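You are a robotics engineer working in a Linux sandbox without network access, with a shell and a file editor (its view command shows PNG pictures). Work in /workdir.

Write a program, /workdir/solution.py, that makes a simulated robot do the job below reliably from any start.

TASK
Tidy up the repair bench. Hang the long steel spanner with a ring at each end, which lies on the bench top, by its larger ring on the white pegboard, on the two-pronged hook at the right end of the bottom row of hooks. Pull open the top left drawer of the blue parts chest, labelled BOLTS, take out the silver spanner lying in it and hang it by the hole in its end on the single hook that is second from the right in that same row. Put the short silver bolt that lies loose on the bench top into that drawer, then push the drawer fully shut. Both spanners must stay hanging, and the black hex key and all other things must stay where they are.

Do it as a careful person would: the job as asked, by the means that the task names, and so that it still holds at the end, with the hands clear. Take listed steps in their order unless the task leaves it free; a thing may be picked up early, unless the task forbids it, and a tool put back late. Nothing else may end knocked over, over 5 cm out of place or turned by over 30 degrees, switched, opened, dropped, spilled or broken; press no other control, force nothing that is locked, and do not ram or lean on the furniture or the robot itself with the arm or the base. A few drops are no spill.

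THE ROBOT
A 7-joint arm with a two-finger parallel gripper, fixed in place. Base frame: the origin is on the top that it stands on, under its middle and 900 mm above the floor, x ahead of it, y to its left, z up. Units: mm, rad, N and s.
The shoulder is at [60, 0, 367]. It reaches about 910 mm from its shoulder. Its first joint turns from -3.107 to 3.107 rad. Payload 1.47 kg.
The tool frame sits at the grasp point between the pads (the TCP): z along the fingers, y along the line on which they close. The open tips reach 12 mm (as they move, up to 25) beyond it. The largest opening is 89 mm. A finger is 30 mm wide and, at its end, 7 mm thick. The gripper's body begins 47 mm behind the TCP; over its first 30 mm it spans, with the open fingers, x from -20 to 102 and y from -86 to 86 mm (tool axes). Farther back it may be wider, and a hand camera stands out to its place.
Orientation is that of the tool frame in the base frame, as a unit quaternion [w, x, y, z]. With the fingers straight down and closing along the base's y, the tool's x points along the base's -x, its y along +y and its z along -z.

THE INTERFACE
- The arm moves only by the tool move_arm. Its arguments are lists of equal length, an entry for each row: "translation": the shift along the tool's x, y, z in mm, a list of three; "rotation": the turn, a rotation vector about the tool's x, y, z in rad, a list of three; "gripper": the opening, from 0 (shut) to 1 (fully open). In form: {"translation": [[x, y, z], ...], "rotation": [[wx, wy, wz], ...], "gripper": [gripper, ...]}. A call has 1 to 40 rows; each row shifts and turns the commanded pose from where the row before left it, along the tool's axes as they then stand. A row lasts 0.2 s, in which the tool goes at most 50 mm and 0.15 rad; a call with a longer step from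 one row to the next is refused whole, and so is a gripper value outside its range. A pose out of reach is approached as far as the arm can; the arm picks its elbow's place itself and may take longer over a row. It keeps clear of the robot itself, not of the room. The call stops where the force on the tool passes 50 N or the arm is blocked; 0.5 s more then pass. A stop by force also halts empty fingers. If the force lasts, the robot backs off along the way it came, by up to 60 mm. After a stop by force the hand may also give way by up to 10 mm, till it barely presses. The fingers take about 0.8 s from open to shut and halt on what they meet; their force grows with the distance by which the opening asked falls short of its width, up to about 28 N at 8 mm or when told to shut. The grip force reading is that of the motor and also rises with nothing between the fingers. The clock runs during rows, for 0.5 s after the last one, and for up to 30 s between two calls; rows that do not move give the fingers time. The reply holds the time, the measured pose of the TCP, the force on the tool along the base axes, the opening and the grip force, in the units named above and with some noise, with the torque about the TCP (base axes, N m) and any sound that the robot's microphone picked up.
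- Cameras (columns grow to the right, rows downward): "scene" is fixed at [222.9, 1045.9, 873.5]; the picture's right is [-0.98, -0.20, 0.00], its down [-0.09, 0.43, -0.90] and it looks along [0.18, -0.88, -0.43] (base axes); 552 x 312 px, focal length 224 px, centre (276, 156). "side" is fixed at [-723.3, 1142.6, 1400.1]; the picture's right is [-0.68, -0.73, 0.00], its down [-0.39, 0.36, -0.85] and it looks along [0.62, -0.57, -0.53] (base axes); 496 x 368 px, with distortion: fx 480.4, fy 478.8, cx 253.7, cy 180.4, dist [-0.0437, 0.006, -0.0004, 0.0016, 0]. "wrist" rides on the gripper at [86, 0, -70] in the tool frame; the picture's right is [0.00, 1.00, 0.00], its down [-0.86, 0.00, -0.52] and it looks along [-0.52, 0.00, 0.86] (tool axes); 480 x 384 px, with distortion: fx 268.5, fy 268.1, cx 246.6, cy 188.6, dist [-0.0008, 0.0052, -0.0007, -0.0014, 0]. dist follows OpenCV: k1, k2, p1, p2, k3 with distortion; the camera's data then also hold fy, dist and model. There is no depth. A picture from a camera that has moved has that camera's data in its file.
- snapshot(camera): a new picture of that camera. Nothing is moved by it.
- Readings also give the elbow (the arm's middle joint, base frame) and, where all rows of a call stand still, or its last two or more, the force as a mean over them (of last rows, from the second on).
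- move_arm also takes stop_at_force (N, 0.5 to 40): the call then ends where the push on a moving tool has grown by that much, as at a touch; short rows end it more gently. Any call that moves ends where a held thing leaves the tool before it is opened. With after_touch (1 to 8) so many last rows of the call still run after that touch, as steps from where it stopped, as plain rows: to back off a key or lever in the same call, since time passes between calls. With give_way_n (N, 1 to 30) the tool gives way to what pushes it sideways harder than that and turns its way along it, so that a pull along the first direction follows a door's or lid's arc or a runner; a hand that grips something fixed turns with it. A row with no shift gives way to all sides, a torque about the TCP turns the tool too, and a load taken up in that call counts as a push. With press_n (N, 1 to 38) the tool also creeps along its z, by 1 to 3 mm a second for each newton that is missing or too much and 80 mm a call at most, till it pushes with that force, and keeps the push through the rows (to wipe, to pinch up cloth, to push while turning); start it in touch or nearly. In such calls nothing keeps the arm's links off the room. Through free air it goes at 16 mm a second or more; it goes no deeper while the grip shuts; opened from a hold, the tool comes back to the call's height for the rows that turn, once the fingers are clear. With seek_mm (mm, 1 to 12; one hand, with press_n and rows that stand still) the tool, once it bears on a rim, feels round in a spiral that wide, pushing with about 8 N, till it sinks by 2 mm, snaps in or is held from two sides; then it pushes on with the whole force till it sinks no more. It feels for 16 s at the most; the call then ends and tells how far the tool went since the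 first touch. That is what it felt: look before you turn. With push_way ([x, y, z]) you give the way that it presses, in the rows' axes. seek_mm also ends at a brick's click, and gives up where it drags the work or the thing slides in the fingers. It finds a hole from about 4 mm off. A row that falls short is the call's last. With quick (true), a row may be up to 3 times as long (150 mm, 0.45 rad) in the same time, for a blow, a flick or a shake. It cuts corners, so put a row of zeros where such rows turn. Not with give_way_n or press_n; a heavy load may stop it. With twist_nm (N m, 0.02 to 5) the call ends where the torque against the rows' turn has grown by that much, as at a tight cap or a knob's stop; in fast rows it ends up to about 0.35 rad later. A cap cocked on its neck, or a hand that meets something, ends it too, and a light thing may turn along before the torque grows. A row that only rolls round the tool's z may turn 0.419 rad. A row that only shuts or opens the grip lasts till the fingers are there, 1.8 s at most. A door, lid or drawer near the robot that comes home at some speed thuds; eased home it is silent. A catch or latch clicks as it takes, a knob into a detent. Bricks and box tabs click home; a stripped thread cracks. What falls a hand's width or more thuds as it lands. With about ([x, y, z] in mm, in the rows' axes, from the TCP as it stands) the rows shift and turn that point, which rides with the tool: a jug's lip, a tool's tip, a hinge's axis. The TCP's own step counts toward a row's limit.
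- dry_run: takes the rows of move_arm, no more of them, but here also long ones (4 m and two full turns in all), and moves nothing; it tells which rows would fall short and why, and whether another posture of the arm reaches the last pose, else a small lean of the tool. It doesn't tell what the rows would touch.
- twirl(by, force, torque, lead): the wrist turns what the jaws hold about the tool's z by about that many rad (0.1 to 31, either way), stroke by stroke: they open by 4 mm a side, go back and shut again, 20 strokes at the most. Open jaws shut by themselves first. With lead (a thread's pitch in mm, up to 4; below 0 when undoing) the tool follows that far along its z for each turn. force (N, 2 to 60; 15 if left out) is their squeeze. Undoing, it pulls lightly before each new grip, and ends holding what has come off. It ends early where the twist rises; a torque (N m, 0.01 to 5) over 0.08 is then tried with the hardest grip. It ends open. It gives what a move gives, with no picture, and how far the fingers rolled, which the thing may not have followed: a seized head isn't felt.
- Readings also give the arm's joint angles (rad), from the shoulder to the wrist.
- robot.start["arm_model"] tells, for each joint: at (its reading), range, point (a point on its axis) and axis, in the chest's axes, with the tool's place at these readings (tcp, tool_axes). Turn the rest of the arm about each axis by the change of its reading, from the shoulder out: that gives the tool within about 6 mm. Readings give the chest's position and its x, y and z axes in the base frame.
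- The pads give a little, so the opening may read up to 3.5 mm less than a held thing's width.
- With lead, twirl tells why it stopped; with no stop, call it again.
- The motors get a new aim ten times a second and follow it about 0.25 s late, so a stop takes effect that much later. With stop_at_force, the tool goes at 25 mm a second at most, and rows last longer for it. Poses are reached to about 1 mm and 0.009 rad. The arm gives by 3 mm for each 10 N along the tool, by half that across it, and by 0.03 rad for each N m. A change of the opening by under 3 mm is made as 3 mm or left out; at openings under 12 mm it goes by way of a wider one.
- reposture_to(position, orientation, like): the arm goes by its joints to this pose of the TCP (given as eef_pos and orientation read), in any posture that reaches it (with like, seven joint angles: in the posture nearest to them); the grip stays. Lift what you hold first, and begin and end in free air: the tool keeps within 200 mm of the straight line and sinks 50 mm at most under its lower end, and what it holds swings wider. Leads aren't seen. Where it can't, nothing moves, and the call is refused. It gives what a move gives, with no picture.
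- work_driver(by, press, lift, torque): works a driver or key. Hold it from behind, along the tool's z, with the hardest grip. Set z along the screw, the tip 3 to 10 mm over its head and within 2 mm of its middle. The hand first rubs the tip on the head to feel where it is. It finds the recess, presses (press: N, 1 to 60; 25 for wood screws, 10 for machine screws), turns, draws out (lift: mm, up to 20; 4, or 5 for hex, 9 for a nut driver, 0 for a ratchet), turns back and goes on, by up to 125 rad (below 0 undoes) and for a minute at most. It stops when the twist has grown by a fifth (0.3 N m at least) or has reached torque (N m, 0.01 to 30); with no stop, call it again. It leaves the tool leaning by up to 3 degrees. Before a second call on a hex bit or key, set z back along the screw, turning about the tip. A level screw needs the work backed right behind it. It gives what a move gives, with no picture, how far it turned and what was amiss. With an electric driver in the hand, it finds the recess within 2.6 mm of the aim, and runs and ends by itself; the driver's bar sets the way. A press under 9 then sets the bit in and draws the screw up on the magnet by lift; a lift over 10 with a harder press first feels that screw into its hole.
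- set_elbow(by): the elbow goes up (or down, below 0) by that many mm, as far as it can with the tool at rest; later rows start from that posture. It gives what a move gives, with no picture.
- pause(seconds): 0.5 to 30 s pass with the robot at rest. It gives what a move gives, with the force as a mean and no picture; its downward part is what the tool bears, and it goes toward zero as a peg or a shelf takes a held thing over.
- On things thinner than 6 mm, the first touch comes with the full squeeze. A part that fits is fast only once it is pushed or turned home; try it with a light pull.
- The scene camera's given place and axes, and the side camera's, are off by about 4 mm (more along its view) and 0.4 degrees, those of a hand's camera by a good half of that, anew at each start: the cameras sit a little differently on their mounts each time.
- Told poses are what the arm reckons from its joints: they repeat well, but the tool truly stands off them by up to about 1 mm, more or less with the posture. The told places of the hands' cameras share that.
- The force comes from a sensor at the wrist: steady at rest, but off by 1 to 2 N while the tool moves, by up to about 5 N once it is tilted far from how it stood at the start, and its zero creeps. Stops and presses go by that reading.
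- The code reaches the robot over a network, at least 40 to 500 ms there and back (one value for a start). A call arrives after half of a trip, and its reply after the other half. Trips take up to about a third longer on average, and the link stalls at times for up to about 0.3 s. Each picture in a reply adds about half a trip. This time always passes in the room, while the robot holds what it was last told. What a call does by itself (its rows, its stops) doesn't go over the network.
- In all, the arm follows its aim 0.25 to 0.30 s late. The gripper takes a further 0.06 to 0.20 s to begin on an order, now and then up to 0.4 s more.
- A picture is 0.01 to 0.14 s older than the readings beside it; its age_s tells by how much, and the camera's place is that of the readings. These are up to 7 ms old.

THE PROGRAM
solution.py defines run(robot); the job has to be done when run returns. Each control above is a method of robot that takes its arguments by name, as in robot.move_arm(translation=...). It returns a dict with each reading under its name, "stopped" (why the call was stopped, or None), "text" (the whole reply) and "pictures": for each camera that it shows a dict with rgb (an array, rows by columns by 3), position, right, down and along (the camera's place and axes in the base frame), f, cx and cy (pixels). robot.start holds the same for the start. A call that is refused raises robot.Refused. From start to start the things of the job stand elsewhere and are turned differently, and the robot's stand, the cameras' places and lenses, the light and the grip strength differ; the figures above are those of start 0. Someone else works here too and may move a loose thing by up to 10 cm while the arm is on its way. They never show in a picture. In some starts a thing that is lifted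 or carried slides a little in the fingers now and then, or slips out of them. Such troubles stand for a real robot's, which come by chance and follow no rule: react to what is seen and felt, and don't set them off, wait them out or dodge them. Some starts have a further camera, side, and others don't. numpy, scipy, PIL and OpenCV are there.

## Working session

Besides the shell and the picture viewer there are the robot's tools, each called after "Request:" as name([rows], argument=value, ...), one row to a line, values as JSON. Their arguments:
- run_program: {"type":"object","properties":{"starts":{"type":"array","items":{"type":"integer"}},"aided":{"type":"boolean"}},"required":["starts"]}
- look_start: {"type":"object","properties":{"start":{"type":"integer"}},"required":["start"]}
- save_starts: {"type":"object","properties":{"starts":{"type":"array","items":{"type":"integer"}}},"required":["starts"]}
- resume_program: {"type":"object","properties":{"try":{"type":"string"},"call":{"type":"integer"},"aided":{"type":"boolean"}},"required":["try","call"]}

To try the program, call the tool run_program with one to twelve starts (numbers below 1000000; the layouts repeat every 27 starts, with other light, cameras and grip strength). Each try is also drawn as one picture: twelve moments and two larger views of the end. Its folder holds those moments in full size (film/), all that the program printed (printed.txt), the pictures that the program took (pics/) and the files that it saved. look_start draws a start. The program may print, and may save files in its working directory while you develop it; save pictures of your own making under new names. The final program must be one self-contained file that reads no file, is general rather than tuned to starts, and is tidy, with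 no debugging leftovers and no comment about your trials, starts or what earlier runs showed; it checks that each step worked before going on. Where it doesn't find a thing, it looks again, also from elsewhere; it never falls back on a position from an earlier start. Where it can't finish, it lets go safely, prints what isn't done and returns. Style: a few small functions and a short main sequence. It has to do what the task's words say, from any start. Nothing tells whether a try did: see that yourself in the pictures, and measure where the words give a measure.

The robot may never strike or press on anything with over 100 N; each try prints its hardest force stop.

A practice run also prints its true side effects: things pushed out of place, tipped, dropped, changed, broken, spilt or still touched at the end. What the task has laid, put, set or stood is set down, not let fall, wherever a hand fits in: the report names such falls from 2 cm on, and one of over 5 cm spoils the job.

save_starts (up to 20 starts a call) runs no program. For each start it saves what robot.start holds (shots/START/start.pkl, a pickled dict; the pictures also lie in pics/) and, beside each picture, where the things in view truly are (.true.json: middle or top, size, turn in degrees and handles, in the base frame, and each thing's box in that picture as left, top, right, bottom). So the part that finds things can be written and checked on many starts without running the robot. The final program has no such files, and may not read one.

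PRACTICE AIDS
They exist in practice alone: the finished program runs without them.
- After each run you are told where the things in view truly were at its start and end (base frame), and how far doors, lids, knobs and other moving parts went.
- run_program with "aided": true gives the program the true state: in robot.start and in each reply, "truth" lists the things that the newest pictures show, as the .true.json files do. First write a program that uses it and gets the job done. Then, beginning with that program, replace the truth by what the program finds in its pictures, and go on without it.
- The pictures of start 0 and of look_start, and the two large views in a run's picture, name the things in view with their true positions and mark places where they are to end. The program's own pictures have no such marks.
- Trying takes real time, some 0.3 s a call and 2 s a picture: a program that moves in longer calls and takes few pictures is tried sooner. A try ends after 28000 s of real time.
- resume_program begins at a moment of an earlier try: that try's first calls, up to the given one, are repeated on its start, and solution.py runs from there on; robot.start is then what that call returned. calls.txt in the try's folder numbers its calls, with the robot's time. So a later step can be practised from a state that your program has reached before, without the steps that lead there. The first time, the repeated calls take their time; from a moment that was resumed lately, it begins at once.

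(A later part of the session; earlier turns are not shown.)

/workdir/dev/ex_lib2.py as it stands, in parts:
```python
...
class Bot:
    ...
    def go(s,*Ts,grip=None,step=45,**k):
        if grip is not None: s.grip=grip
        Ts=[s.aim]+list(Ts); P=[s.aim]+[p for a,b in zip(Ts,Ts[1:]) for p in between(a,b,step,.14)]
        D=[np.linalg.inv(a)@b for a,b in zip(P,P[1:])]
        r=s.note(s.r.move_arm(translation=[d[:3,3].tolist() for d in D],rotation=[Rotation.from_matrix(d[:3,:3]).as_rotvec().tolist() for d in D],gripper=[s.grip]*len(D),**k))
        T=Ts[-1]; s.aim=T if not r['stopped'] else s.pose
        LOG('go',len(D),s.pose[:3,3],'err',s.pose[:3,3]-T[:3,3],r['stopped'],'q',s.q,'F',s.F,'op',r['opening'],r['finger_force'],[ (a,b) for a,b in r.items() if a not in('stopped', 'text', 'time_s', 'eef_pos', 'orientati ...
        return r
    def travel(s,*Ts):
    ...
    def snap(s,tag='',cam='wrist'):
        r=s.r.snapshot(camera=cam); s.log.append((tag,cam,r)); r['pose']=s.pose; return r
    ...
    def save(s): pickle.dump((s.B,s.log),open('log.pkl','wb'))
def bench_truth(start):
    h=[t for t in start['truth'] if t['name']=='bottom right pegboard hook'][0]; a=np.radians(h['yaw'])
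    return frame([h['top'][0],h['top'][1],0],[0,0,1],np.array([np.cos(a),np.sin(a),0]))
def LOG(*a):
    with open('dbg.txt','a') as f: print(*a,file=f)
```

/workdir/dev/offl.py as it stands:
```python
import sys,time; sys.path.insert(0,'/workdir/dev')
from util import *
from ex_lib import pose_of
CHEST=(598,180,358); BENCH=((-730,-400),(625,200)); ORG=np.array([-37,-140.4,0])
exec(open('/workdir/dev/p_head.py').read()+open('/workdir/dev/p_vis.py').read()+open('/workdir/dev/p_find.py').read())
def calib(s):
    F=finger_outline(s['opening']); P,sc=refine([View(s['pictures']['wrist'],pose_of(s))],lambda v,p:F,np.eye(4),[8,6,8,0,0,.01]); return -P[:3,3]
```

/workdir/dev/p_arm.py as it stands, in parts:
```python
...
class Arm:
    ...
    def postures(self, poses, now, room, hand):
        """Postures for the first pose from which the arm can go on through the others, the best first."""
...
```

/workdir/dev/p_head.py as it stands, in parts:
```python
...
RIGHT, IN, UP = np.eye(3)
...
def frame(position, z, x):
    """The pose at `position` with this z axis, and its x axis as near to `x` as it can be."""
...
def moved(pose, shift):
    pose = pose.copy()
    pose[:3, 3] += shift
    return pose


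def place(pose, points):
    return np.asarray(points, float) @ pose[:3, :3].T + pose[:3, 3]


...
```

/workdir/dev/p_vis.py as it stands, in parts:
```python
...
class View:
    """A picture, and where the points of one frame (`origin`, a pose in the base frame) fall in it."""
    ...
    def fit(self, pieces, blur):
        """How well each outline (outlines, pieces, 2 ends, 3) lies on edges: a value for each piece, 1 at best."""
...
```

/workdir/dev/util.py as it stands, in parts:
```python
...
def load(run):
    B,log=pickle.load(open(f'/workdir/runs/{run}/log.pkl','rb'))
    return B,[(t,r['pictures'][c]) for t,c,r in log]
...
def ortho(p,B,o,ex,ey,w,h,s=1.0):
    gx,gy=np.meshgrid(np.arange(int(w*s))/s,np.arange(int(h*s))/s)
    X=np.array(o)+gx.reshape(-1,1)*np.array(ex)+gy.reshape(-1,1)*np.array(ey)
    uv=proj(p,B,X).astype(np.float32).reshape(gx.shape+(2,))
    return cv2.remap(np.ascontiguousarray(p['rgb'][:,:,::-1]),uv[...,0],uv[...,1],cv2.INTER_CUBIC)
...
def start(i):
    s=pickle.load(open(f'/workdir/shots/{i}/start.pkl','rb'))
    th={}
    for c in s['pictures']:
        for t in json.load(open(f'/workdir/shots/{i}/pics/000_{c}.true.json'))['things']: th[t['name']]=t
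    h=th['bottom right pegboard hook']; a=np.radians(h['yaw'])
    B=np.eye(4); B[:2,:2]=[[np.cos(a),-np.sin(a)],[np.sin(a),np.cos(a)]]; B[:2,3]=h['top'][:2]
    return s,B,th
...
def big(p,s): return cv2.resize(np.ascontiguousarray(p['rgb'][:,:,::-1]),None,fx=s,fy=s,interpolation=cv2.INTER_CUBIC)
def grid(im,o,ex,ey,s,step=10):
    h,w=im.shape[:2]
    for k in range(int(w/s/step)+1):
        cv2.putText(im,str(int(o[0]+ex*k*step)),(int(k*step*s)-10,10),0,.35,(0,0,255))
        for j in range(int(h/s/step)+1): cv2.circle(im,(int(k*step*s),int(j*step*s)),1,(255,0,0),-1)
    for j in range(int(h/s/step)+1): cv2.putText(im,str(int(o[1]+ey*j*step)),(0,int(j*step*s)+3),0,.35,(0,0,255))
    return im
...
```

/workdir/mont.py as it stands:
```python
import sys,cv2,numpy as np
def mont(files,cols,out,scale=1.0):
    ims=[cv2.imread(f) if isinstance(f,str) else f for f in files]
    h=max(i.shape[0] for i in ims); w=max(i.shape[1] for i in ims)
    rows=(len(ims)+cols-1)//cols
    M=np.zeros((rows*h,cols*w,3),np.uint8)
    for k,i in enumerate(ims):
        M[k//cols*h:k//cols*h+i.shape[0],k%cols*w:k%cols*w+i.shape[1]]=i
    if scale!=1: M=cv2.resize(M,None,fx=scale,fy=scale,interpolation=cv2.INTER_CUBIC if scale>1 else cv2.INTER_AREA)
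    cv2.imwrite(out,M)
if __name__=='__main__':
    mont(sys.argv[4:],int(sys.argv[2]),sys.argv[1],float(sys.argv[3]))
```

```bash
cd /workdir && cat dev/ex_lib.py dev/ex_lib2.py dev/ex1.py dev/ex2.py dev/ex3.py; ls runs runs/*
```

```text
import numpy as np, cv2, pickle, time
from scipy.spatial.transform import Rotation as Rot
np.set_printoptions(precision=2,suppress=True,linewidth=160)
def unit(v): v=np.asarray(v,float); return v/np.linalg.norm(v)
def frame(p,z,x):
    z=unit(z); x=np.asarray(x,float); x=unit(x-z*(x@z)); T=np.eye(4); T[:3,:3]=np.c_[x,np.cross(z,x),z]; T[:3,3]=p; return T
def pose_of(r):
    T=np.eye(4); T[:3,:3]=Rot.from_quat(r['orientation'],scalar_first=True).as_matrix(); T[:3,3]=r['eef_pos']; return T
class Kin:
    def __init__(s,start):
        m=start['arm_model']; s.at=np.array(m['at']); s.lim=np.array(m['range']); c=np.array(start['chest position'])
        s.pt=np.array(m['point'])+c; s.ax=np.array([unit(a) for a in m['axis']])
        s.T0=frame(np.array(m['tcp'])+c,m['tool_axes'][2],m['tool_axes'][0])
    def fk(s,q):
        R=np.eye(3); t=np.zeros(3); P=[];A=[]
        for i in range(7):
            P.append(R@s.pt[i]+t); A.append(R@s.ax[i])
            r=Rot.from_rotvec(s.ax[i]*(q[i]-s.at[i])).as_matrix()
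            t=t+R@(s.pt[i]-r@s.pt[i]); R=R@r
        M=np.eye(4); M[:3,:3]=R; M[:3,3]=t
        return M@s.T0,np.array(P),np.array(A)
    def ik(s,T,q,n=60):
        q=np.array(q,float)
        for _ in range(n):
            F,P,A=s.fk(q)
            e=np.r_[(T[:3,3]-F[:3,3])/300,Rot.from_matrix(T[:3,:3]@F[:3,:3].T).as_rotvec()]
            if np.abs(e).max()<1e-3: return q
            J=np.r_[np.cross(A,F[:3,3]-P).T/300,A.T]
            d=J.T@np.linalg.solve(J@J.T+1e-3*np.eye(6),e); d*=min(1,0.4/np.abs(d).max())
            q=np.clip(q+d,s.lim[:,0]+.1,s.lim[:,1]-.1)
        return None
class Bot:
    def __init__(s,robot):
        s.r=robot; s.last=robot.start; s.cmd=pose_of(s.last); s.grip=1.0; s.kin=Kin(robot.start) if 'arm_model' in robot.start else None; s.log=[]
    def note(s,r):
        s.last=r; return r
    def rows(s,T,step=45,turn=.14):
        A=s.cmd; d=T[:3,3]-A[:3,3]; w=Rot.from_matrix(A[:3,:3].T@T[:3,:3]).as_rotvec()
        n=max(1,int(np.ceil(max(np.linalg.norm(d)/step,np.linalg.norm(w)/turn))))
        tr=[((A[:3,:3]@Rot.from_rotvec(w*i/n).as_matrix()).T@d/n).tolist() for i in range(n)]
        return tr,[(w/n).tolist()]*n
    def go(s,T,grip=None,step=45,**k):
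        if grip is not None: s.grip=grip
        tr,ro=s.rows(T,step)
        t=time.time()
        r=s.note(s.r.move_arm(translation=tr,rotation=ro,gripper=[s.grip]*len(tr),**k))
        M=pose_of(r); s.cmd=T if not r['stopped'] else M
        print('go',len(tr),'err',M[:3,3]-T[:3,3],Rot.from_matrix(M[:3,:3].T@T[:3,:3]).as_rotvec(),r['stopped'],'q',r['joint angles'],'F',r['contact_force'],'op',r['opening'],list(r['pictures']) if 'pictures' in r else None,round(time.time()-t,1))
        return r
    def repos(s,T,like=None):
        k={} if like is None else {'like':list(map(float,like))}
        r=s.note(s.r.reposture_to(position=T[:3,3].tolist(),orientation=Rot.from_matrix(T[:3,:3]).as_quat(scalar_first=True).tolist(),**k))
        s.cmd=T; print('repos',r['text']); return r
    def snap(s,cam='wrist',tag=''):
        t=time.time(); r=s.r.snapshot(camera=cam); s.log.append((tag,cam,r)); print('snap',tag,round(time.time()-t,1)); return r
    def save(s,B): pickle.dump((B,s.log),open('log.pkl','wb'))
def bench_truth(start):
    h=[t for t in start['truth'] if t['name']=='bottom right pegboard hook'][0]; a=np.radians(h['yaw'])
    return frame([h['top'][0],h['top'][1],0],[0,0,1],[np.cos(a),np.sin(a),0])
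import pickle,time
np.set_printoptions(precision=2,suppress=True,linewidth=160)
ROOM=[((-800,-545,-100),(600,70,5)),((-800,-70,0),(-230,70,125)),((-38,-170,0),(562,70,362)),((-3000,58,-900),(3000,500,3000)),((-800,-45,500),(40,70,1000)),((680,-3000,-900),(1000,500,3000))]
DRAWER=((-28,-292,270),(162,-140,340))
class Bot:
    def __init__(s,robot,B):
        s.r=robot; s.B=B; s.arm=Arm(robot.start); s.log=[]; s.grip=1.0; s.boxes=list(ROOM); s.note(robot.start); s.aim=s.pose; s.hand=HAND_BALLS
    def note(s,r):
        s.last=r; T=np.eye(4); T[:3,:3]=Rotation.from_quat(r['orientation'],scalar_first=True).as_matrix(); T[:3,3]=r['eef_pos']
        s.pose=np.linalg.inv(s.B)@T; s.q=np.array(r['joint angles']); s.F=s.B[:3,:3].T@r['contact_force']; return r
    def go(s,*Ts,grip=None,step=45,**k):
        if grip is not None: s.grip=grip
        Ts=[s.aim]+list(Ts); P=[s.aim]+[p for a,b in zip(Ts,Ts[1:]) for p in between(a,b,step,.14)]
        D=[np.linalg.inv(a)@b for a,b in zip(P,P[1:])]
        r=s.note(s.r.move_arm(translation=[d[:3,3].tolist() for d in D],rotation=[Rotation.from_matrix(d[:3,:3]).as_rotvec().tolist() for d in D],gripper=[s.grip]*len(D),**k))
        T=Ts[-1]; s.aim=T if not r['stopped'] else s.pose
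        LOG('go',len(D),s.pose[:3,3],'err',s.pose[:3,3]-T[:3,3],r['stopped'],'q',s.q,'F',s.F,'op',r['opening'],r['finger_force'],[ (a,b) for a,b in r.items() if a not in('stopped', 'text', 'time_s', 'eef_pos', 'orientation', 'contact_force', 'torque', 'opening', 'finger_force', 'joint angles', 'elbow', "joints allow a turn about the tool's z of", 'chest position', 'chest axes', 'truth', 'pictures')])
        return r
    def travel(s,*Ts):
        t=time.time(); room=(np.linalg.inv(s.B),s.boxes)
        Q,S=s.arm.postures([s.B@T for T in Ts],s.q,room,s.hand)
        for q,sc in zip(Q[:6],S):
            path=s.arm.route(s.q,q,room,s.hand)
            if path: break
        LOG('plan',len(Q),sc,q,len(path),round(time.time()-t,1))
        for a,b in zip(path,path[1:]):
            n=int(np.abs(b-a).max()/1.2)+1
            for q in np.linspace(a,b,n+1)[1:]:
                T=s.arm.forward(q[None])[0][0]
                t=time.time()
                r=s.note(s.r.reposture_to(position=T[:,3].tolist(),orientation=Rotation.from_matrix(T[:,:3]).as_quat(scalar_first=True).tolist(),like=q.tolist()))
                LOG('  repos',r['time_s'],s.pose[:3,3],s.q-q,r['stopped'],round(time.time()-t,1))
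        s.aim=Ts[0]
    def snap(s,tag='',cam='wrist'):
        r=s.r.snapshot(camera=cam); s.log.append((tag,cam,r)); r['pose']=s.pose; return r
    def truth(s,name):
        r=s.r.snapshot(camera='wrist')
        return [t for t in r['truth'] if t['name']==name]
    def save(s): pickle.dump((s.B,s.log),open('log.pkl','wb'))
def bench_truth(start):
    h=[t for t in start['truth'] if t['name']=='bottom right pegboard hook'][0]; a=np.radians(h['yaw'])
    return frame([h['top'][0],h['top'][1],0],[0,0,1],np.array([np.cos(a),np.sin(a),0]))
def LOG(*a):
    with open('dbg.txt','a') as f: print(*a,file=f)
def run(robot):
    b=Bot(robot); B=bench_truth(robot.start); print([m for m in dir(robot) if not m.startswith('_')])
    try:
        T=B@frame([-68,-342,250],[0,0,-1],[-1,0,0])
        r=b.go(T); print(r.keys()); print(r['text'])
        r=b.snap(tag='bench'); print(r.keys()); print(r['text'])
        b.go(B@frame([-68,-342,100],[0,0,-1],[-1,0,0])); b.snap(tag='bench2')
        b.go(B@frame([-68,-342,500],[0,0,-1],[-1,0,0]))
        T=B@frame([0,-200,680],[0,1,0],[0,0,1])
        tr,ro=b.rows(T)
        r=robot.dry_run(translation=tr,rotation=ro,gripper=[1]*len(tr)); print(r)
        b.repos(T); b.snap(tag='hookR')
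        for p in [(0,-100,680),(-60,-100,700),(60,-100,700),(-130,-250,700),(-254,-100,680),(-314,-100,700),(-194,-100,700)]:
            b.go(B@frame(p,[0,1,0],[0,0,1])); b.snap(tag=str(p))
        b.snap('scene'); b.snap('side')
    finally: b.save(B)
def run(robot):
    b=Bot(robot,bench_truth(robot.start))
    try:
        a=np.radians(40); z=np.array([0,np.sin(a),-np.cos(a)])
        K=frame([67,-160,298]-8*z,z,-IN)
        V=moved(K,-100*z)
        b.travel(V,K,moved(K,-120*IN),moved(V,-120*IN)); b.snap('knob far')
        b.go(moved(V,[-60,0,0])); b.snap('knob left')
        b.go(moved(K,-50*z),grip=.5); b.snap('knob near')
        b.go(K,step=15,stop_at_force=8); b.snap('knob at')
        b.go(K,grip=0); b.snap('knob held')
        for d in (10,30,60,90,110,118,121,124):
            b.go(moved(K,-d*IN),step=8)
            if b.F[1]>25 and d>100: break
        b.snap('pulled')
        b.go(b.aim,grip=.5); b.go(moved(b.aim,-70*z))
        b.boxes.append(DRAWER)
        V=frame([67,-240,480],-UP,-IN)
        b.travel(V); b.go(V,grip=1); b.snap('in1')
        b.go(frame([67,-240,400],-UP,-IN)); b.snap('in2')
        b.go(frame([67,-160,420],-UP,-IN)); b.snap('in3')
        for x in (RIGHT,-RIGHT):
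            V=frame([67,-205,400],-UP,x)
            b.travel(moved(V,60*UP),V); b.go(V); b.snap('in4')
        b.snap('','side')
    finally: b.save()
def run(robot):
    b=Bot(robot,bench_truth(robot.start)); Bi=np.linalg.inv(b.B)
    try:
        c=robot.start['pictures']['side']; eye=place(Bi,c['position']); d=Bi[:3,:3]@c['along']; dn=Bi[:3,:3]@c['down']
        for x in (-d,np.cross(dn,d)):
            T=frame(eye+d*430+dn*70,dn,x)
            b.travel(T)
            for g in (1,.36):
                b.go(T,grip=g); b.snap('hand','side')
        t=[t for t in robot.start['truth'] if t['name']=='axle bolt'][0]; p=place(Bi,t['centre'])
        T=frame(p+[60,-40,180],-UP,-RIGHT+.5*IN); b.travel(T); b.go(T,grip=1); b.snap('bolt')
    finally: b.save()
runs:
003_start1
004_start1
004_start20
005_start4

runs/003_start1:
calls.txt
film
film.png
log.pkl
pics
printed.txt
solution.py

runs/004_start1:
calls.txt
film
film.png
log.pkl
pics
printed.txt
solution.py

runs/004_start20:
calls.txt
film
film.png
log.pkl
pics
printed.txt
solution.py

runs/005_start4:
film
film.png
log.pkl
pics
printed.txt
solution.py
```

View /workdir/start0/pics/000_side.png

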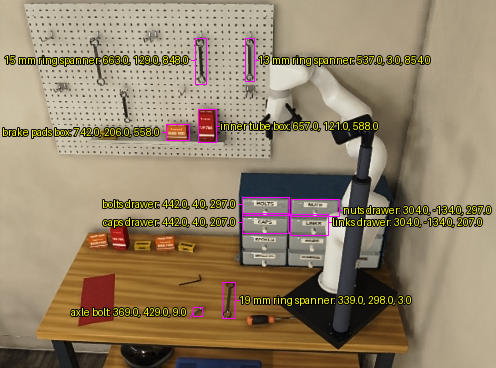

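View /workdir/runs/004_start20/film.png

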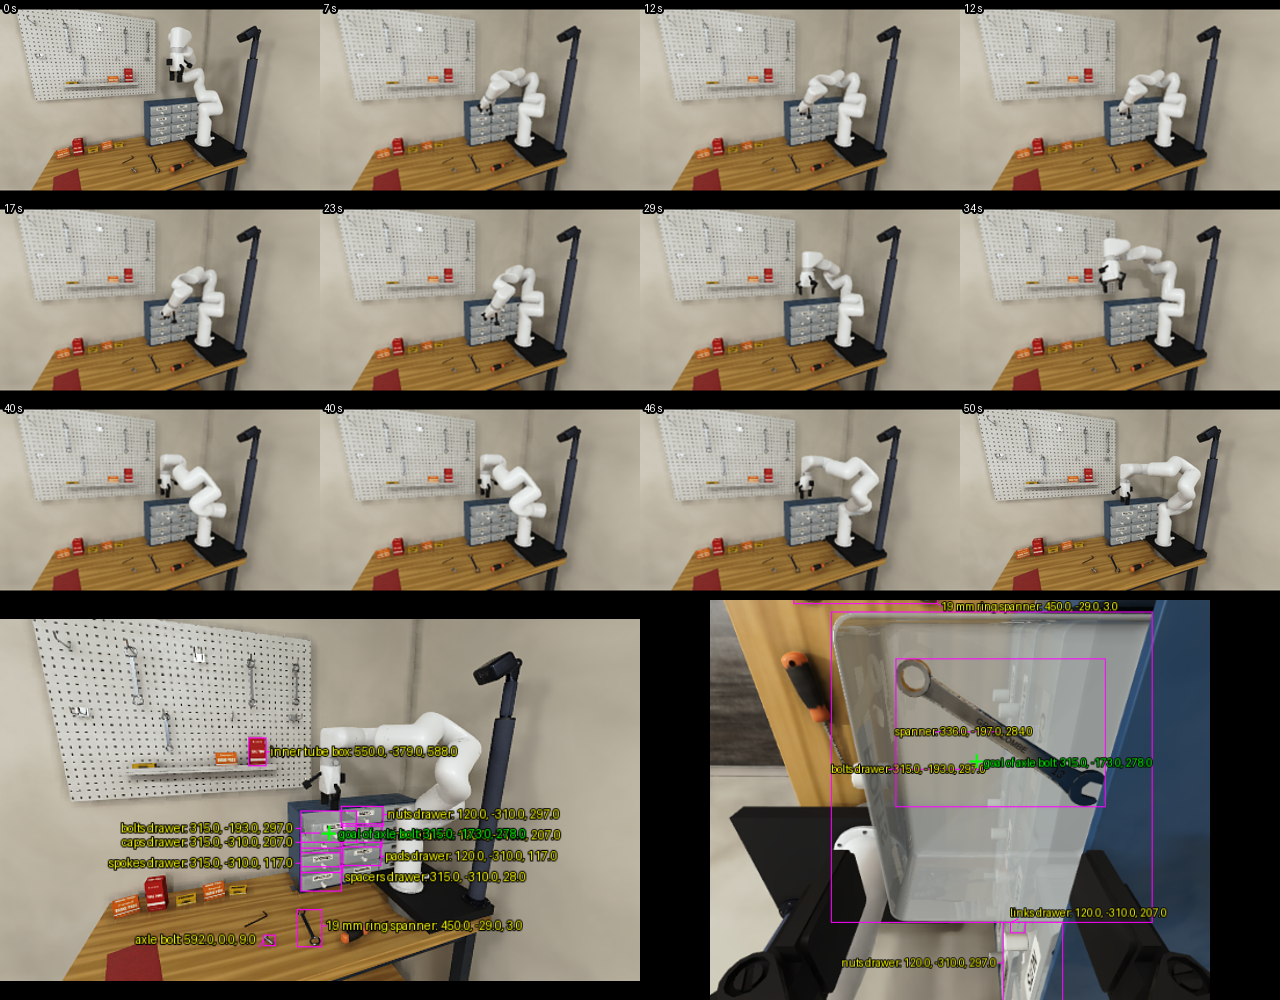

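```bash
cd /workdir && cat runs/004_start20/printed.txt | cut -c1-600 | tail -20; ls runs/004_start20/pics runs/003_start1/pics; cat summ.py; python -c "
import json
for t in json.load(open('shots/1/pics/000_scene.true.json'))['things']: print(t)
"
```

```text
go 1 [  67.1 -283.3  305. ] err [0.1  2.84 0.87] None q [ 0.88 -0.79 -0.55  2.74 -0.96  1.6  -0.8 ] F [-2.   4.2  0.3] op 18.1 27.9 []
go 1 [  67.2 -285.9  304.9] err [0.2  3.24 0.77] None q [ 0.89 -0.78 -0.55  2.74 -0.95  1.6  -0.8 ] F [-1.5  4.1  0.5] op 18.1 27.8 []
go 1 [  67.2 -286.   304.9] err [0.2  3.14 0.77] None q [ 0.89 -0.78 -0.55  2.74 -0.95  1.6  -0.8 ] F [ 0.6 -0.3  0.6] op 44.1 0.1 [('mean force', [-0.72, 0.31, 0.58])]
go 2 [  68.4 -332.9  359.4] err [1.4  1.24 1.65] None q [ 0.95 -0.72 -0.4   2.58 -0.78  1.74 -0.8 ] F [ 0.5 -0.2  0.5] op 44.1 0.1 []
plan 101 63.33501335241538 [ 0.94 -1.06 -0.67  2.09 -0.61  1.93 -1.24] 2 0.1
  repos 26.4 [  67.  -239.9  480.1] [ 0.   -0.   -0.   -0.   -0.    0.    0.01] None 2.6
go 1 [  67.1 -239.8  479.9] err [ 0.1  0.2 -0.1] None q [ 0.94 -1.06 -0.67  2.09 -0.61  1.94 -1.24] F [-0.2 -0.5  0. ] op 88.4 0.0 [('mean force', [-0.01, 0.5, 0.06])]
go 2 [  66.7 -239.7  399.1] err [-0.3  0.3 -0.9] None q [ 0.89 -1.19 -0.76  2.33 -0.71  1.8  -1.21] F [-0.3 -0.4  0.2] op 88.4 0.1 []
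go 2 [  67.  -159.6  419.9] err [-0.   0.4 -0.1] None q [ 0.89 -1.19 -0.84  2.15 -0.81  1.89 -1.39] F [-0.2 -0.3  0.1] op 88.4 0.2 []
plan 46 34.265773129564764 [ 0.87  1.27 -2.43  2.08  0.79  2.08  1.57] 5 0.3
  repos 33.8 [-100.7 -425.5  544.2] [-0.03  0.01  0.02 -0.    0.01  0.   -0.01] None 2.6
  repos 35.9 [ 206.9 -594.1  520.7] [-0.13 -0.03  0.14  0.   -0.   -0.03  0.02] None 2.5
  repos 37.9 [  62.7 -686.3  458.3] [ 0.01 -0.06  0.05  0.01 -0.04 -0.06  0.03] None 2.2
  repos 40.5 [  66.6 -205.8  459.9] [ 0.01 -0.   -0.    0.   -0.   -0.01  0.01] None 2.4
go 2 [  66.3 -205.   399.8] err [-0.7 -0.  -0.2] None q [ 0.92  1.38 -2.36  2.26  0.87  2.    1.56] F [ 0.2 -0.4  0.4] op 88.4 0.0 []
plan 79 47.21627523563632 [ 1.5   0.83 -2.5   2.15  0.46  1.69 -1.12] 2 0.1
  repos 44.5 [  69.6 -217.1  430.1] [ 0. -0. -0. -0. -0. -0. -0.] None 1.8
  repos 46.4 [  71.2 -216.   450.9] [-0.01  0.    0.   -0.    0.    0.01 -0.01] None 1.7
  repos 48.3 [  67.1 -204.3  460.1] [-0.02  0.01  0.01 -0.    0.01  0.01 -0.02] None 1.8
go 2 [  67.  -204.5  400.6] err [-0.   0.5  0.6] None q [ 1.49  0.9  -2.43  2.33  0.54  1.57 -1.16] F [ 0.1 -0.3  0. ] op 88.4 0.1 []
runs/003_start1/pics:
000_scene.json
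000_scene.png
000_side.json
000_side.png
000_wrist.json
000_wrist.png
002_wrist.json
002_wrist.png
004_wrist.json
004_wrist.png
009_wrist.json
009_wrist.png
012_wrist.json
012_wrist.png
014_wrist.json
014_wrist.png
016_wrist.json
016_wrist.png
019_wrist.json
019_wrist.png
021_wrist.json
021_wrist.png
023_wrist.json
023_wrist.png
026_wrist.json
026_wrist.png
027_scene.json
027_scene.png
028_side.json
028_side.png

runs/004_start20/pics:
000_scene.json
000_scene.png
000_side.json
000_side.png
000_wrist.json
000_wrist.png
003_wrist.json
003_wrist.png
005_wrist.json
005_wrist.png
008_wrist.json
008_wrist.png
010_wrist.json
010_wrist.png
012_wrist.json
012_wrist.png
023_wrist.json
023_wrist.png
030_wrist.json
030_wrist.png
032_wrist.json
032_wrist.png
034_wrist.json
034_wrist.png
042_wrist.json
042_wrist.png
048_wrist.json
048_wrist.png
049_side.json
049_side.png
import pickle, json, numpy as np
np.set_printoptions(precision=0,suppress=True)
for i in range(40):
    s=pickle.load(open(f'shots/{i}/start.pkl','rb'))
    th={}
    for c in s['pictures']:
        for t in json.load(open(f'shots/{i}/pics/000_{c}.true.json'))['things']: th[t['name']]=t
    h=th['bottom right pegboard hook']; a=np.radians(h['yaw']); r=np.array([np.cos(a),np.sin(a),0]); o=np.array([-np.sin(a),np.cos(a),0]); R=np.array([r,o,[0,0,1]])
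    O=np.array(h['top'])*[1,1,0]
    L=lambda p:R@(np.array(p)-O)
    d=th['bolts drawer']
    sp=th.get('spanner')
    print(i,h['yaw'],'base',L([0,0,0])[:2],'h3',L(th['bottom third pegboard hook']['top']),'dr',L(d.get('centre',d.get('top'))),L(d['handles'][0]) if 'handles' in d else '-', 'ring',L(th['19 mm ring spanner']['centre']),'bolt',L(th['axle bolt']['centre'])[:2],th['axle bolt']['yaw']-h['yaw'],'sp',(L(sp['centre']),sp['yaw']-h['yaw']) if sp else '', 'tcp',L(s['eef_pos'])[:2],'cam',L(s['pictures']['scene']['position']),s['pictures']['scene']['f'],'side',L(s['pictures']['side']['position']) if 'side' in s['pictures'] else None)
{'name': '19 mm ring spanner', 'centre': [300.0, 79.0, 3.0], 'size': [38.0, 6.0, 197.0], 'yaw': 0.0, 'tilt': 90, 'foot_top_z': [0.0, 6.0], 'box': [255, 255, 289, 285]}
{'name': 'bottom right pegboard hook', 'top': [368.0, 421.0, 723.0], 'size': [6.0, 42.0], 'yaw': 0.0}
{'name': 'bolts drawer', 'centre': [435.0, 360.0, 297.0], 'handles': [[435.0, 264.0, 298.0]], 'moves': 'slides', 'axis': [0.0, -1.0, 0.0], 'now': 0.0, 'shut_open': [0.0, 120.0], 'box': [311, 185, 356, 216]}
{'name': 'spanner', 'centre': [436.0, 335.0, 284.0], 'size': [174.0, 30.0, 9.0], 'yaw': 0.0, 'tilt': 1, 'foot_top_z': [278.0, 289.0], 'handles': [[436.0, 334.0, 284.0]]}
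{'name': 'bottom third pegboard hook', 'top': [114.0, 428.0, 723.0], 'size': [6.0, 38.0], 'yaw': 0.0}
{'name': 'axle bolt', 'centre': [257.0, 264.0, 9.0], 'size': [41.0, 20.0, 18.0], 'yaw': -26.0, 'tilt': 0, 'foot_top_z': [0.0, 18.0]}
{'name': 'inner tube box', 'centre': [200.0, 429.0, 588.0], 'size': [60.0, 50.0, 120.0], 'yaw': 0.0, 'tilt': 0, 'foot_top_z': [528.0, 648.0], 'box': [298, 106, 316, 133]}
```

```bash
cd /workdir && python - <<'E'
import sys; sys.path.insert(0,'dev')
from util import *
for i in range(40):
    s,B,th=start(i)
    out=[]
    for c in ('side','scene'):
        if c in s['pictures']:
            p=s['pictures'][c]; e=np.array(p['position']); 
            out.append((c,int(np.linalg.norm(e-[0,0,367])),int(p['f'])))
    print(i,out,end='; ')
E
```

```text
0 [('side', 1701, 480), ('scene', 1183, 223)]; 1 [('side', 1298, 377), ('scene', 1054, 233)]; 2 [('side', 1295, 311), ('scene', 1521, 319)]; 3 [('side', 974, 277), ('scene', 1532, 315)]; 4 [('side', 1087, 310), ('scene', 1225, 320)]; 5 [('side', 1028, 280), ('scene', 2016, 407)]; 6 [('side', 1477, 369), ('scene', 860, 251)]; 7 [('side', 1021, 303), ('scene', 1032, 228)]; 8 [('side', 986, 275), ('scene', 1277, 224)]; 9 [('side', 1130, 307), ('scene', 963, 230)]; 10 [('side', 1815, 480), ('scene', 1205, 231)]; 11 [('side', 955, 302), ('scene', 997, 231)]; 12 [('side', 976, 340), ('scene', 1171, 356)]; 13 [('side', 940, 296), ('scene', 1163, 229)]; 14 [('side', 1093, 307), ('scene', 1263, 335)]; 15 [('side', 1700, 480), ('scene', 986, 227)]; 16 [('side', 1513, 364), ('scene', 1277, 218)]; 17 [('side', 1673, 480), ('scene', 2111, 428)]; 18 [('side', 1428, 389), ('scene', 1325, 219)]; 19 [('side', 920, 273), ('scene', 1595, 424)]; 20 [('side', 1465, 397), ('scene', 1072, 233)]; 21 [('side', 1638, 480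), ('scene', 1031, 227)]; 22 [('side', 1283, 388), ('scene', 980, 230)]; 23 [('side', 1669, 480), ('scene', 941, 242)]; 24 [('side', 1720, 480), ('scene', 1608, 424)]; 25 [('side', 1872, 480), ('scene', 1229, 229)]; 26 [('side', 908, 325), ('scene', 1066, 232)]; 27 [('side', 1109, 287), ('scene', 1275, 220)]; 28 [('side', 1685, 480), ('scene', 1594, 427)]; 29 [('side', 1448, 406), ('scene', 957, 231)]; 30 [('side', 1314, 379), ('scene', 1188, 225)]; 31 [('side', 1345, 399), ('scene', 1019, 228)]; 32 [('side', 1091, 273), ('scene', 1563, 307)]; 33 [('side', 1084, 306), ('scene', 1274, 221)]; 34 [('side', 1375, 382), ('scene', 862, 236)]; 35 [('side', 960, 307), ('scene', 1244, 226)]; 36 [('side', 1281, 372), ('scene', 1057, 230)]; 37 [('side', 1370, 376), ('scene', 1224, 229)]; 38 [('side', 1693, 480), ('scene', 943, 229)]; 39 [('side', 952, 345), ('scene', 872, 234)]; 
```

```bash
cd /workdir && cat > dev/ex3.py <<'E'
def run(robot):
    b=Bot(robot,bench_truth(robot.start)); Bi=np.linalg.inv(b.B)
    try:
        c=robot.start['pictures']['side']; eye=place(Bi,c['position']); d=Bi[:3,:3]@c['along']; dn=Bi[:3,:3]@c['down']
        t=[t for t in robot.start['truth'] if t['name']=='axle bolt'][0]; p=place(Bi,t['centre'])
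        b.go(moved(b.aim,-100*IN))
        for x in (-d,np.cross(dn,d)):
            for dist in (280,330,380,430,500,600):
                T=frame(eye+d*dist+dn*70,dn,x)
                Q,S=b.arm.postures([b.B@T],b.q,(Bi,b.boxes),b.hand)
                LOG(dist,len(Q))
                if len(Q): break
            else: continue
            b.travel(T)
            for g in (1,.36,.2,0):
                b.go(T,grip=g); b.snap('hand','side')
        T=frame(p+[60,-40,120],-UP,-RIGHT+.5*IN); b.travel(T); b.go(T,grip=1); b.snap('bolt')
        for o in ([0,0,60],[-60,-30,60]):
            b.go(frame(p+o,-UP,-RIGHT+.5*IN)); b.snap('bolt')
    finally: b.save()
E
cat dev/p_head.py dev/p_arm.py dev/ex_lib2.py dev/ex3.py > solution.py
```

```text
(no output)
```

Request:
run_program(starts=[26], aided=true)

```text
start 26: the program crashed; ended at 40 s after 28 calls; force stops 0; side effects: none; picture: runs/006_start26/film.png
truly, at the start (base frame, mm): 19 mm ring spanner middle [268.0, -156.0, 3.0], turned -45.0 degrees; bottom right pegboard hook top [558.0, 37.0, 723.0], turned -45.0 degrees; bolts drawer middle [562.0, -53.0, 297.0], slid to 0.0 (shut 0.0, open 120.0); bottom third pegboard hook top [383.0, 222.0, 723.0], turned -45.0 degrees; axle bolt middle [242.0, -79.0, 9.0], turned -166.0 degrees; inner tube box middle [445.0, 162.0, 588.0], turned -45.0 degrees; brake pads box middle [360.0, 247.0, 558.0], turned -45.0 degrees; 13 mm ring spanner middle [563.0, 42.0, 854.0], turned -45.0 degrees; 15 mm ring spanner middle [437.0, 168.0, 848.0], turned -45.0 degrees; caps drawer middle [562.0, -53.0, 207.0], slid to 0.0 (shut 0.0, open 120.0); nuts drawer middle [700.0, -191.0, 297.0], slid to 0.0 (shut 0.0, open 120.0)
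truly, at the end (base frame, mm): 19 mm ring spanner middle [268.0, -156.0, 3.0], turned -45.0 degrees; bottom right pegboard hook top [558.0, 37.0, 723.0], turned -45.0 degrees; bolts drawer middle [562.0, -53.0, 297.0], slid to 0.0 (shut 0.0, open 120.0); bottom third pegboard hook top [383.0, 222.0, 723.0], turned -45.0 degrees; axle bolt middle [242.0, -79.0, 9.0], turned -166.0 degrees; 17 mm ring spanner middle [163.0, 432.0, 842.0], turned -45.0 degrees; 10 mm ring spanner middle [222.0, 383.0, 662.0], turned -45.0 degrees; patches box middle [162.0, 445.0, 541.0], turned -45.0 degrees; brake pads box middle [360.0, 247.0, 558.0], turned -45.0 degrees
truly, parts that move: bolts drawer slides from 0 (shut) to 120 (open) mm: 0 at the start, 0 to 0 on the way, 0 at the end; caps drawer slides from 0 (shut) to 120 (open) mm: 0 at the start, 0 to 0 on the way, 0 at the end; nuts drawer slides from 0 (shut) to 120 (open) mm: 0 at the start, 0 to 0 on the way, 0 at the end
Traceback (most recent call last):
  File "solution.py", line 235, in run
    T=frame(p+[60,-40,120],-UP,-RIGHT+.5*IN); b.travel(T); b.go(T,grip=1); b.snap('bolt')
                                              ~~~~~~~~^^^
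  File "solution.py", line 205, in travel
    r=s.note(s.r.reposture_to(position=T[:,3].tolist(),orientation=Rotation.from_matrix(T[:,:3]).as_quat(scalar_first=True).tolist(),like=q.tolist()))
             ~~~~~~~~~~~~~~~~^^^^^^^^^^^^^^^^^^^^^^^^^^^^^^^^^^^^^^^^^^^^^^^^^^^^^^^^^^^^^^^^^^^^^^^^^^^^^^^^^^^^^^^^^^^^^^^^^^^^^^^^^^^^^^^^^^^^^^^^
Refused: it found no way there; nothing moved
```

```bash
cd /workdir && cut -c1-200 runs/006_start26/dbg.txt; python - <<'E'
import sys; sys.path.insert(0,'dev')
from util import *
B,log=pickle.load(open('runs/006_start26/log.pkl','rb'))
ims=[]
for k,(t,c,r) in enumerate(log):
    p=r['pictures'][c]; T=B@r['pose']
    if k<4: im=grid(ortho(p,T,[0,-100,-160],[0,1,0],[0,0,1],200,200,2.2),[-100,-160],1,1,2.2,20)
    else: im=grid(ortho(p,T,[-80,0,-160],[1,0,0],[0,0,1],200,200,2.2),[-80,-160],1,1,2.2,20)
    ims.append(im)
cv2.imwrite('v/a.png',np.vstack([np.hstack(ims[:4]),np.hstack(ims[4:8])]))
E
```

```text
go 3 [ -30.62 -248.83  589.6 ] err [-0.49 -0.06  0.7 ] None q [ 1.44 -0.93 -0.69  1.55 -0.72  2.25 -2.66] F [-0.14  0.14  0.2 ] op 88.9 0.1 []
280 0
330 0
380 113
plan 121 33.989962380156456 [ 2.75 -0.13 -1.08  0.78  0.22  1.99 -0.53] 5 0.2
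  repos 3.5 [  22.77 -310.56  670.6 ] [-0.41  0.33 -0.3   0.04  0.46 -0.16 -0.38] None 3.2
  repos 5.8 [ -79.55 -476.66  908.7 ] [ 0.  0. -0. -0.  0.  0. -0.] None 3.4
  repos 8.5 [-292.95 -753.85 1043.2 ] [ 0.  0. -0. -0.  0.  0. -0.] None 4.5
  repos 11.2 [-237.09 -324.92 1004.8 ] [ 0.02  0.01 -0.   -0.04 -0.01  0.02  0.01] None 4.1
  repos 12.9 [-411.89 -189.58  850.5 ] [-0.31 -0.03  0.07  0.08  0.19 -0.05 -0.04] None 3.0
  repos 15.5 [-619.   -152.03  786.2 ] [-0.11  0.03  0.03 -0.01  0.06  0.02 -0.03] None 4.1
go 1 [-618.86 -152.03  786.3 ] err [ 0.62 -0.16 -0.13] None q [ 2.64 -0.09 -1.05  0.77  0.29  2.   -0.56] F [0.07 0.21 0.2 ] op 88.9 0.1 [('mean force', [0.11, 0.16, 0.11])]
go 1 [-618.58 -151.75  786.7 ] err [0.9  0.13 0.27] None q [ 2.64 -0.09 -1.07  0.76  0.3   2.01 -0.57] F [-0.07 -0.07  0.1 ] op 31.9 0.1 [('mean force', [0.02, 0.09, 0.05])]
go 1 [-618.58 -151.75  786.7 ] err [0.9  0.13 0.27] None q [ 2.64 -0.09 -1.07  0.76  0.3   2.01 -0.57] F [0.   0.14 0.  ] op 18.0 0.0 [('mean force', [-0.03, 0.09, 0.04])]
go 1 [-618.58 -151.75  786.7 ] err [0.9  0.13 0.27] None q [ 2.64 -0.09 -1.07  0.76  0.3   2.01 -0.57] F [-0.07 -0.07  0.  ] op 0.0 21.8 [('mean force', [-0.03, 0.07, 0.06])]
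280 0
330 0
380 89
plan 79 45.09272069423055 [ 2.76 -0.13 -1.08  0.78  0.22  1.99 -2.1 ] 4 0.2
  repos 25.7 [-553.81 -214.96  895.6 ] [ 0.05 -0.   -0.03 -0.02 -0.02  0.01  0.01] None 5.9
  repos 27.8 [-419.81 -266.37  985.6 ] [ 0.   -0.04  0.12  0.04 -0.12 -0.04  0.  ] None 3.6
  repos 29.6 [-609.1  -360.77 1023.  ] [-0.08  0.    0.11 -0.01 -0.03  0.    0.  ] None 3.4
  repos 31.4 [-619.5  -151.25  785.8 ] [-0.09  0.03  0.02 -0.01  0.06  0.01 -0.03] None 3.2
go 1 [-619.78 -151.53  785.9 ] err [-0.3   0.34 -0.53] None q [ 2.66 -0.1  -1.06  0.78  0.29  2.   -2.13] F [-0.07  0.07  0.  ] op 88.9 0.1 [('mean force', [-0.01, 0.18, 0.13])]
go 1 [-619.85 -151.46  785.8 ] err [-0.37  0.41 -0.63] None q [ 2.66 -0.1  -1.06  0.78  0.29  2.   -2.13] F [-0.14  0.14  0.  ] op 31.9 0.1 [('mean force', [-0.03, 0.21, 0.12])]
go 1 [-619.85 -151.46  785.8 ] err [-0.37  0.41 -0.63] None q [ 2.66 -0.1  -1.06  0.78  0.29  2.   -2.13] F [-0.21  0.21  0.1 ] op 18.0 0.0 [('mean force', [-0.02, 0.21, 0.11])]
go 1 [-619.78 -151.67  786.5 ] err [-0.3   0.2   0.07] None q [ 2.66 -0.08 -1.09  0.76  0.31  2.01 -2.14] F [ 0.   0.  -0.1] op 0.0 22.7 [('mean force', [0.04, 0.08, -0.01])]
plan 61 28.655976870339117 [ 0.39  0.36 -1.25  2.58 -2.45 -0.55 -0.2 ] 7 0.3
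```

View /workdir/v/a.png

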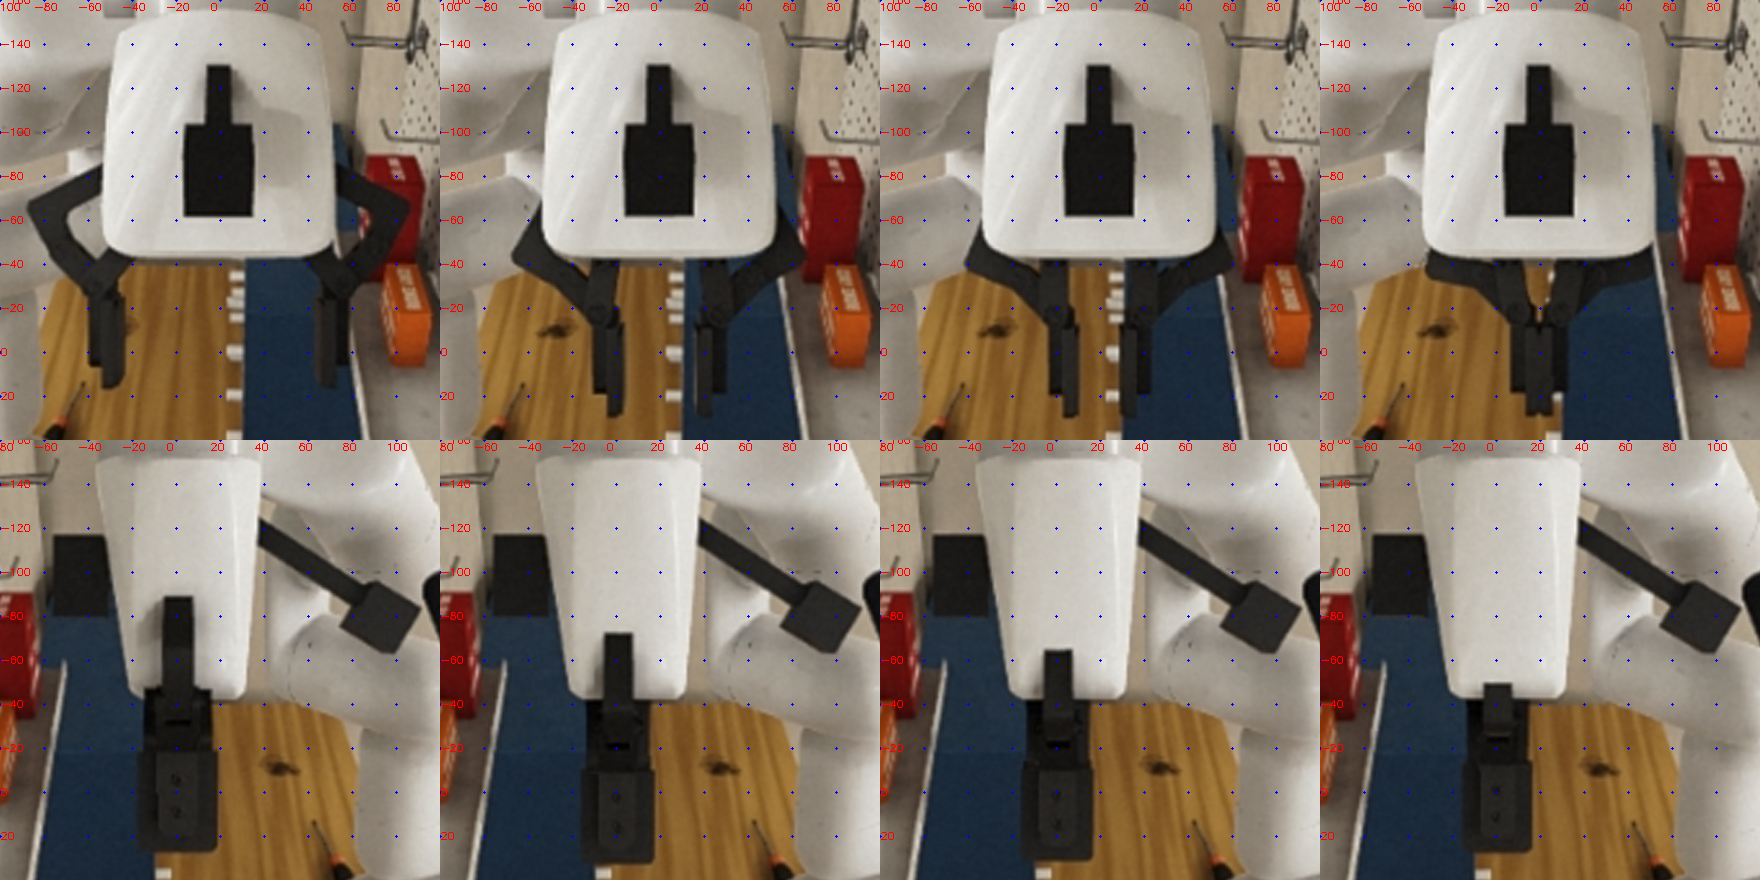

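```bash
cd /workdir && python - <<'E'
exec(open('dev/offl.py').read())
B,log=pickle.load(open('runs/004_start1/log.pkl','rb'))
ims=[]
for k,(t,c,r) in enumerate(log):
    print(k,t,r['pose'][:3,3])
for k in (6,7,8,9,10,5):
    ims.append(big(log[k][2]['pictures']['wrist'],1.25))
cv2.imwrite('v/a.png',np.vstack([np.hstack(ims[:3]),np.hstack(ims[3:6])]))
E
```

```text
0 knob far [  67.2 -228.9  380.2]
1 knob left [   6.8 -228.8  380.3]
2 knob near [  66.7 -196.9  341.9]
3 knob at [  67.4 -167.9  305.6]
4 knob held [  66.9 -169.   303.6]
5 pulled [  67.  -286.3  303.8]
6 in1 [  67.1 -240.2  479.6]
7 in2 [  66.8 -239.7  400.4]
8 in3 [  67.8 -160.8  420.2]
9 in4 [  66.9 -204.9  400. ]
10 in4 [  66.7 -205.6  399.4]
11  [  66.7 -205.6  399.4]
```

View /workdir/v/a.png

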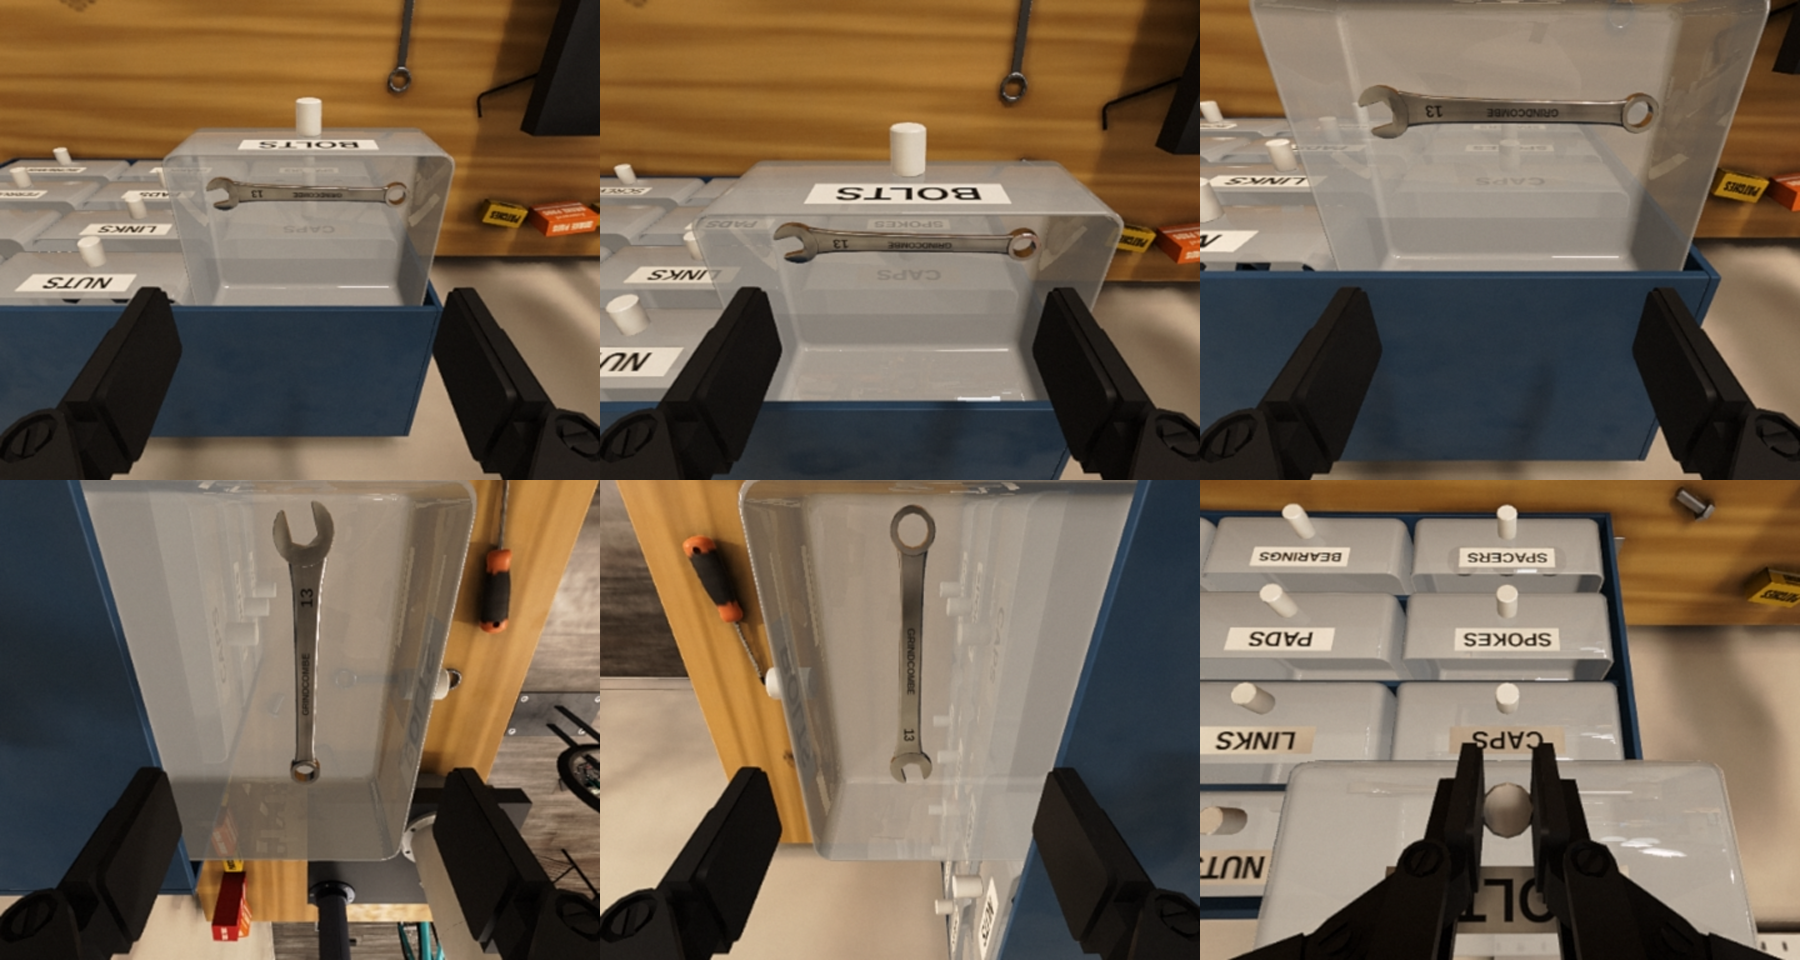

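```bash
cd /workdir && python - <<'E'
exec(open('dev/offl.py').read())
import matplotlib; 
E
python - <<'E'
exec(open('/workdir/dev/offl.py').read())
B,log=pickle.load(open('/workdir/runs/004_start1/log.pkl','rb'))
s,_,_=start(1); sh=calib(s); print(sh)
V=[View(r['pictures']['wrist'],B,(B@r['pose'])[:3,:3]@sh) for t,c,r in log[:11]]
# accumulate edge evidence for lines along u in the (n,z) plane
ns=np.arange(-290,-100,.25); zs=np.arange(375,255,-.25)
N,Z=np.meshgrid(ns,zs)
acc=[]
for k in (6,7,8,9,10):
    v=V[k]; f=0
    for u in np.arange(10,125,8.):
        P=np.stack([np.dstack([np.full_like(N,u),N,Z]),np.dstack([np.full_like(N,u+2),N,Z])],2)
        f=f+np.clip(v.fit(P,0),0,1)
    acc.append(f/15)
im=np.dstack([acc[0]+acc[1],acc[2],acc[3]+acc[4]]); im=np.uint8(np.clip(im*250,0,255))
im=cv2.resize(im,None,fx=2,fy=2)
for n in range(-290,-100,10):
    cv2.putText(im,str(n),(int((n+290)*8)-15,12),0,.4,(255,255,255))
    for z in range(370,255,-10): cv2.circle(im,(int((n+290)*8),int((375-z)*8)),2,(255,255,255),-1)
for z in range(370,255,-10): cv2.putText(im,str(z),(0,int((375-z)*8)+4),0,.4,(255,255,255))
cv2.imwrite('/workdir/v/a.png',im)
E
```

```text
[-2.31  0.16 -0.88]Traceback (most recent call last):
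  File "<stdin>", line 2, in <module>
ModuleNotFoundError: No module named 'matplotlib'
```

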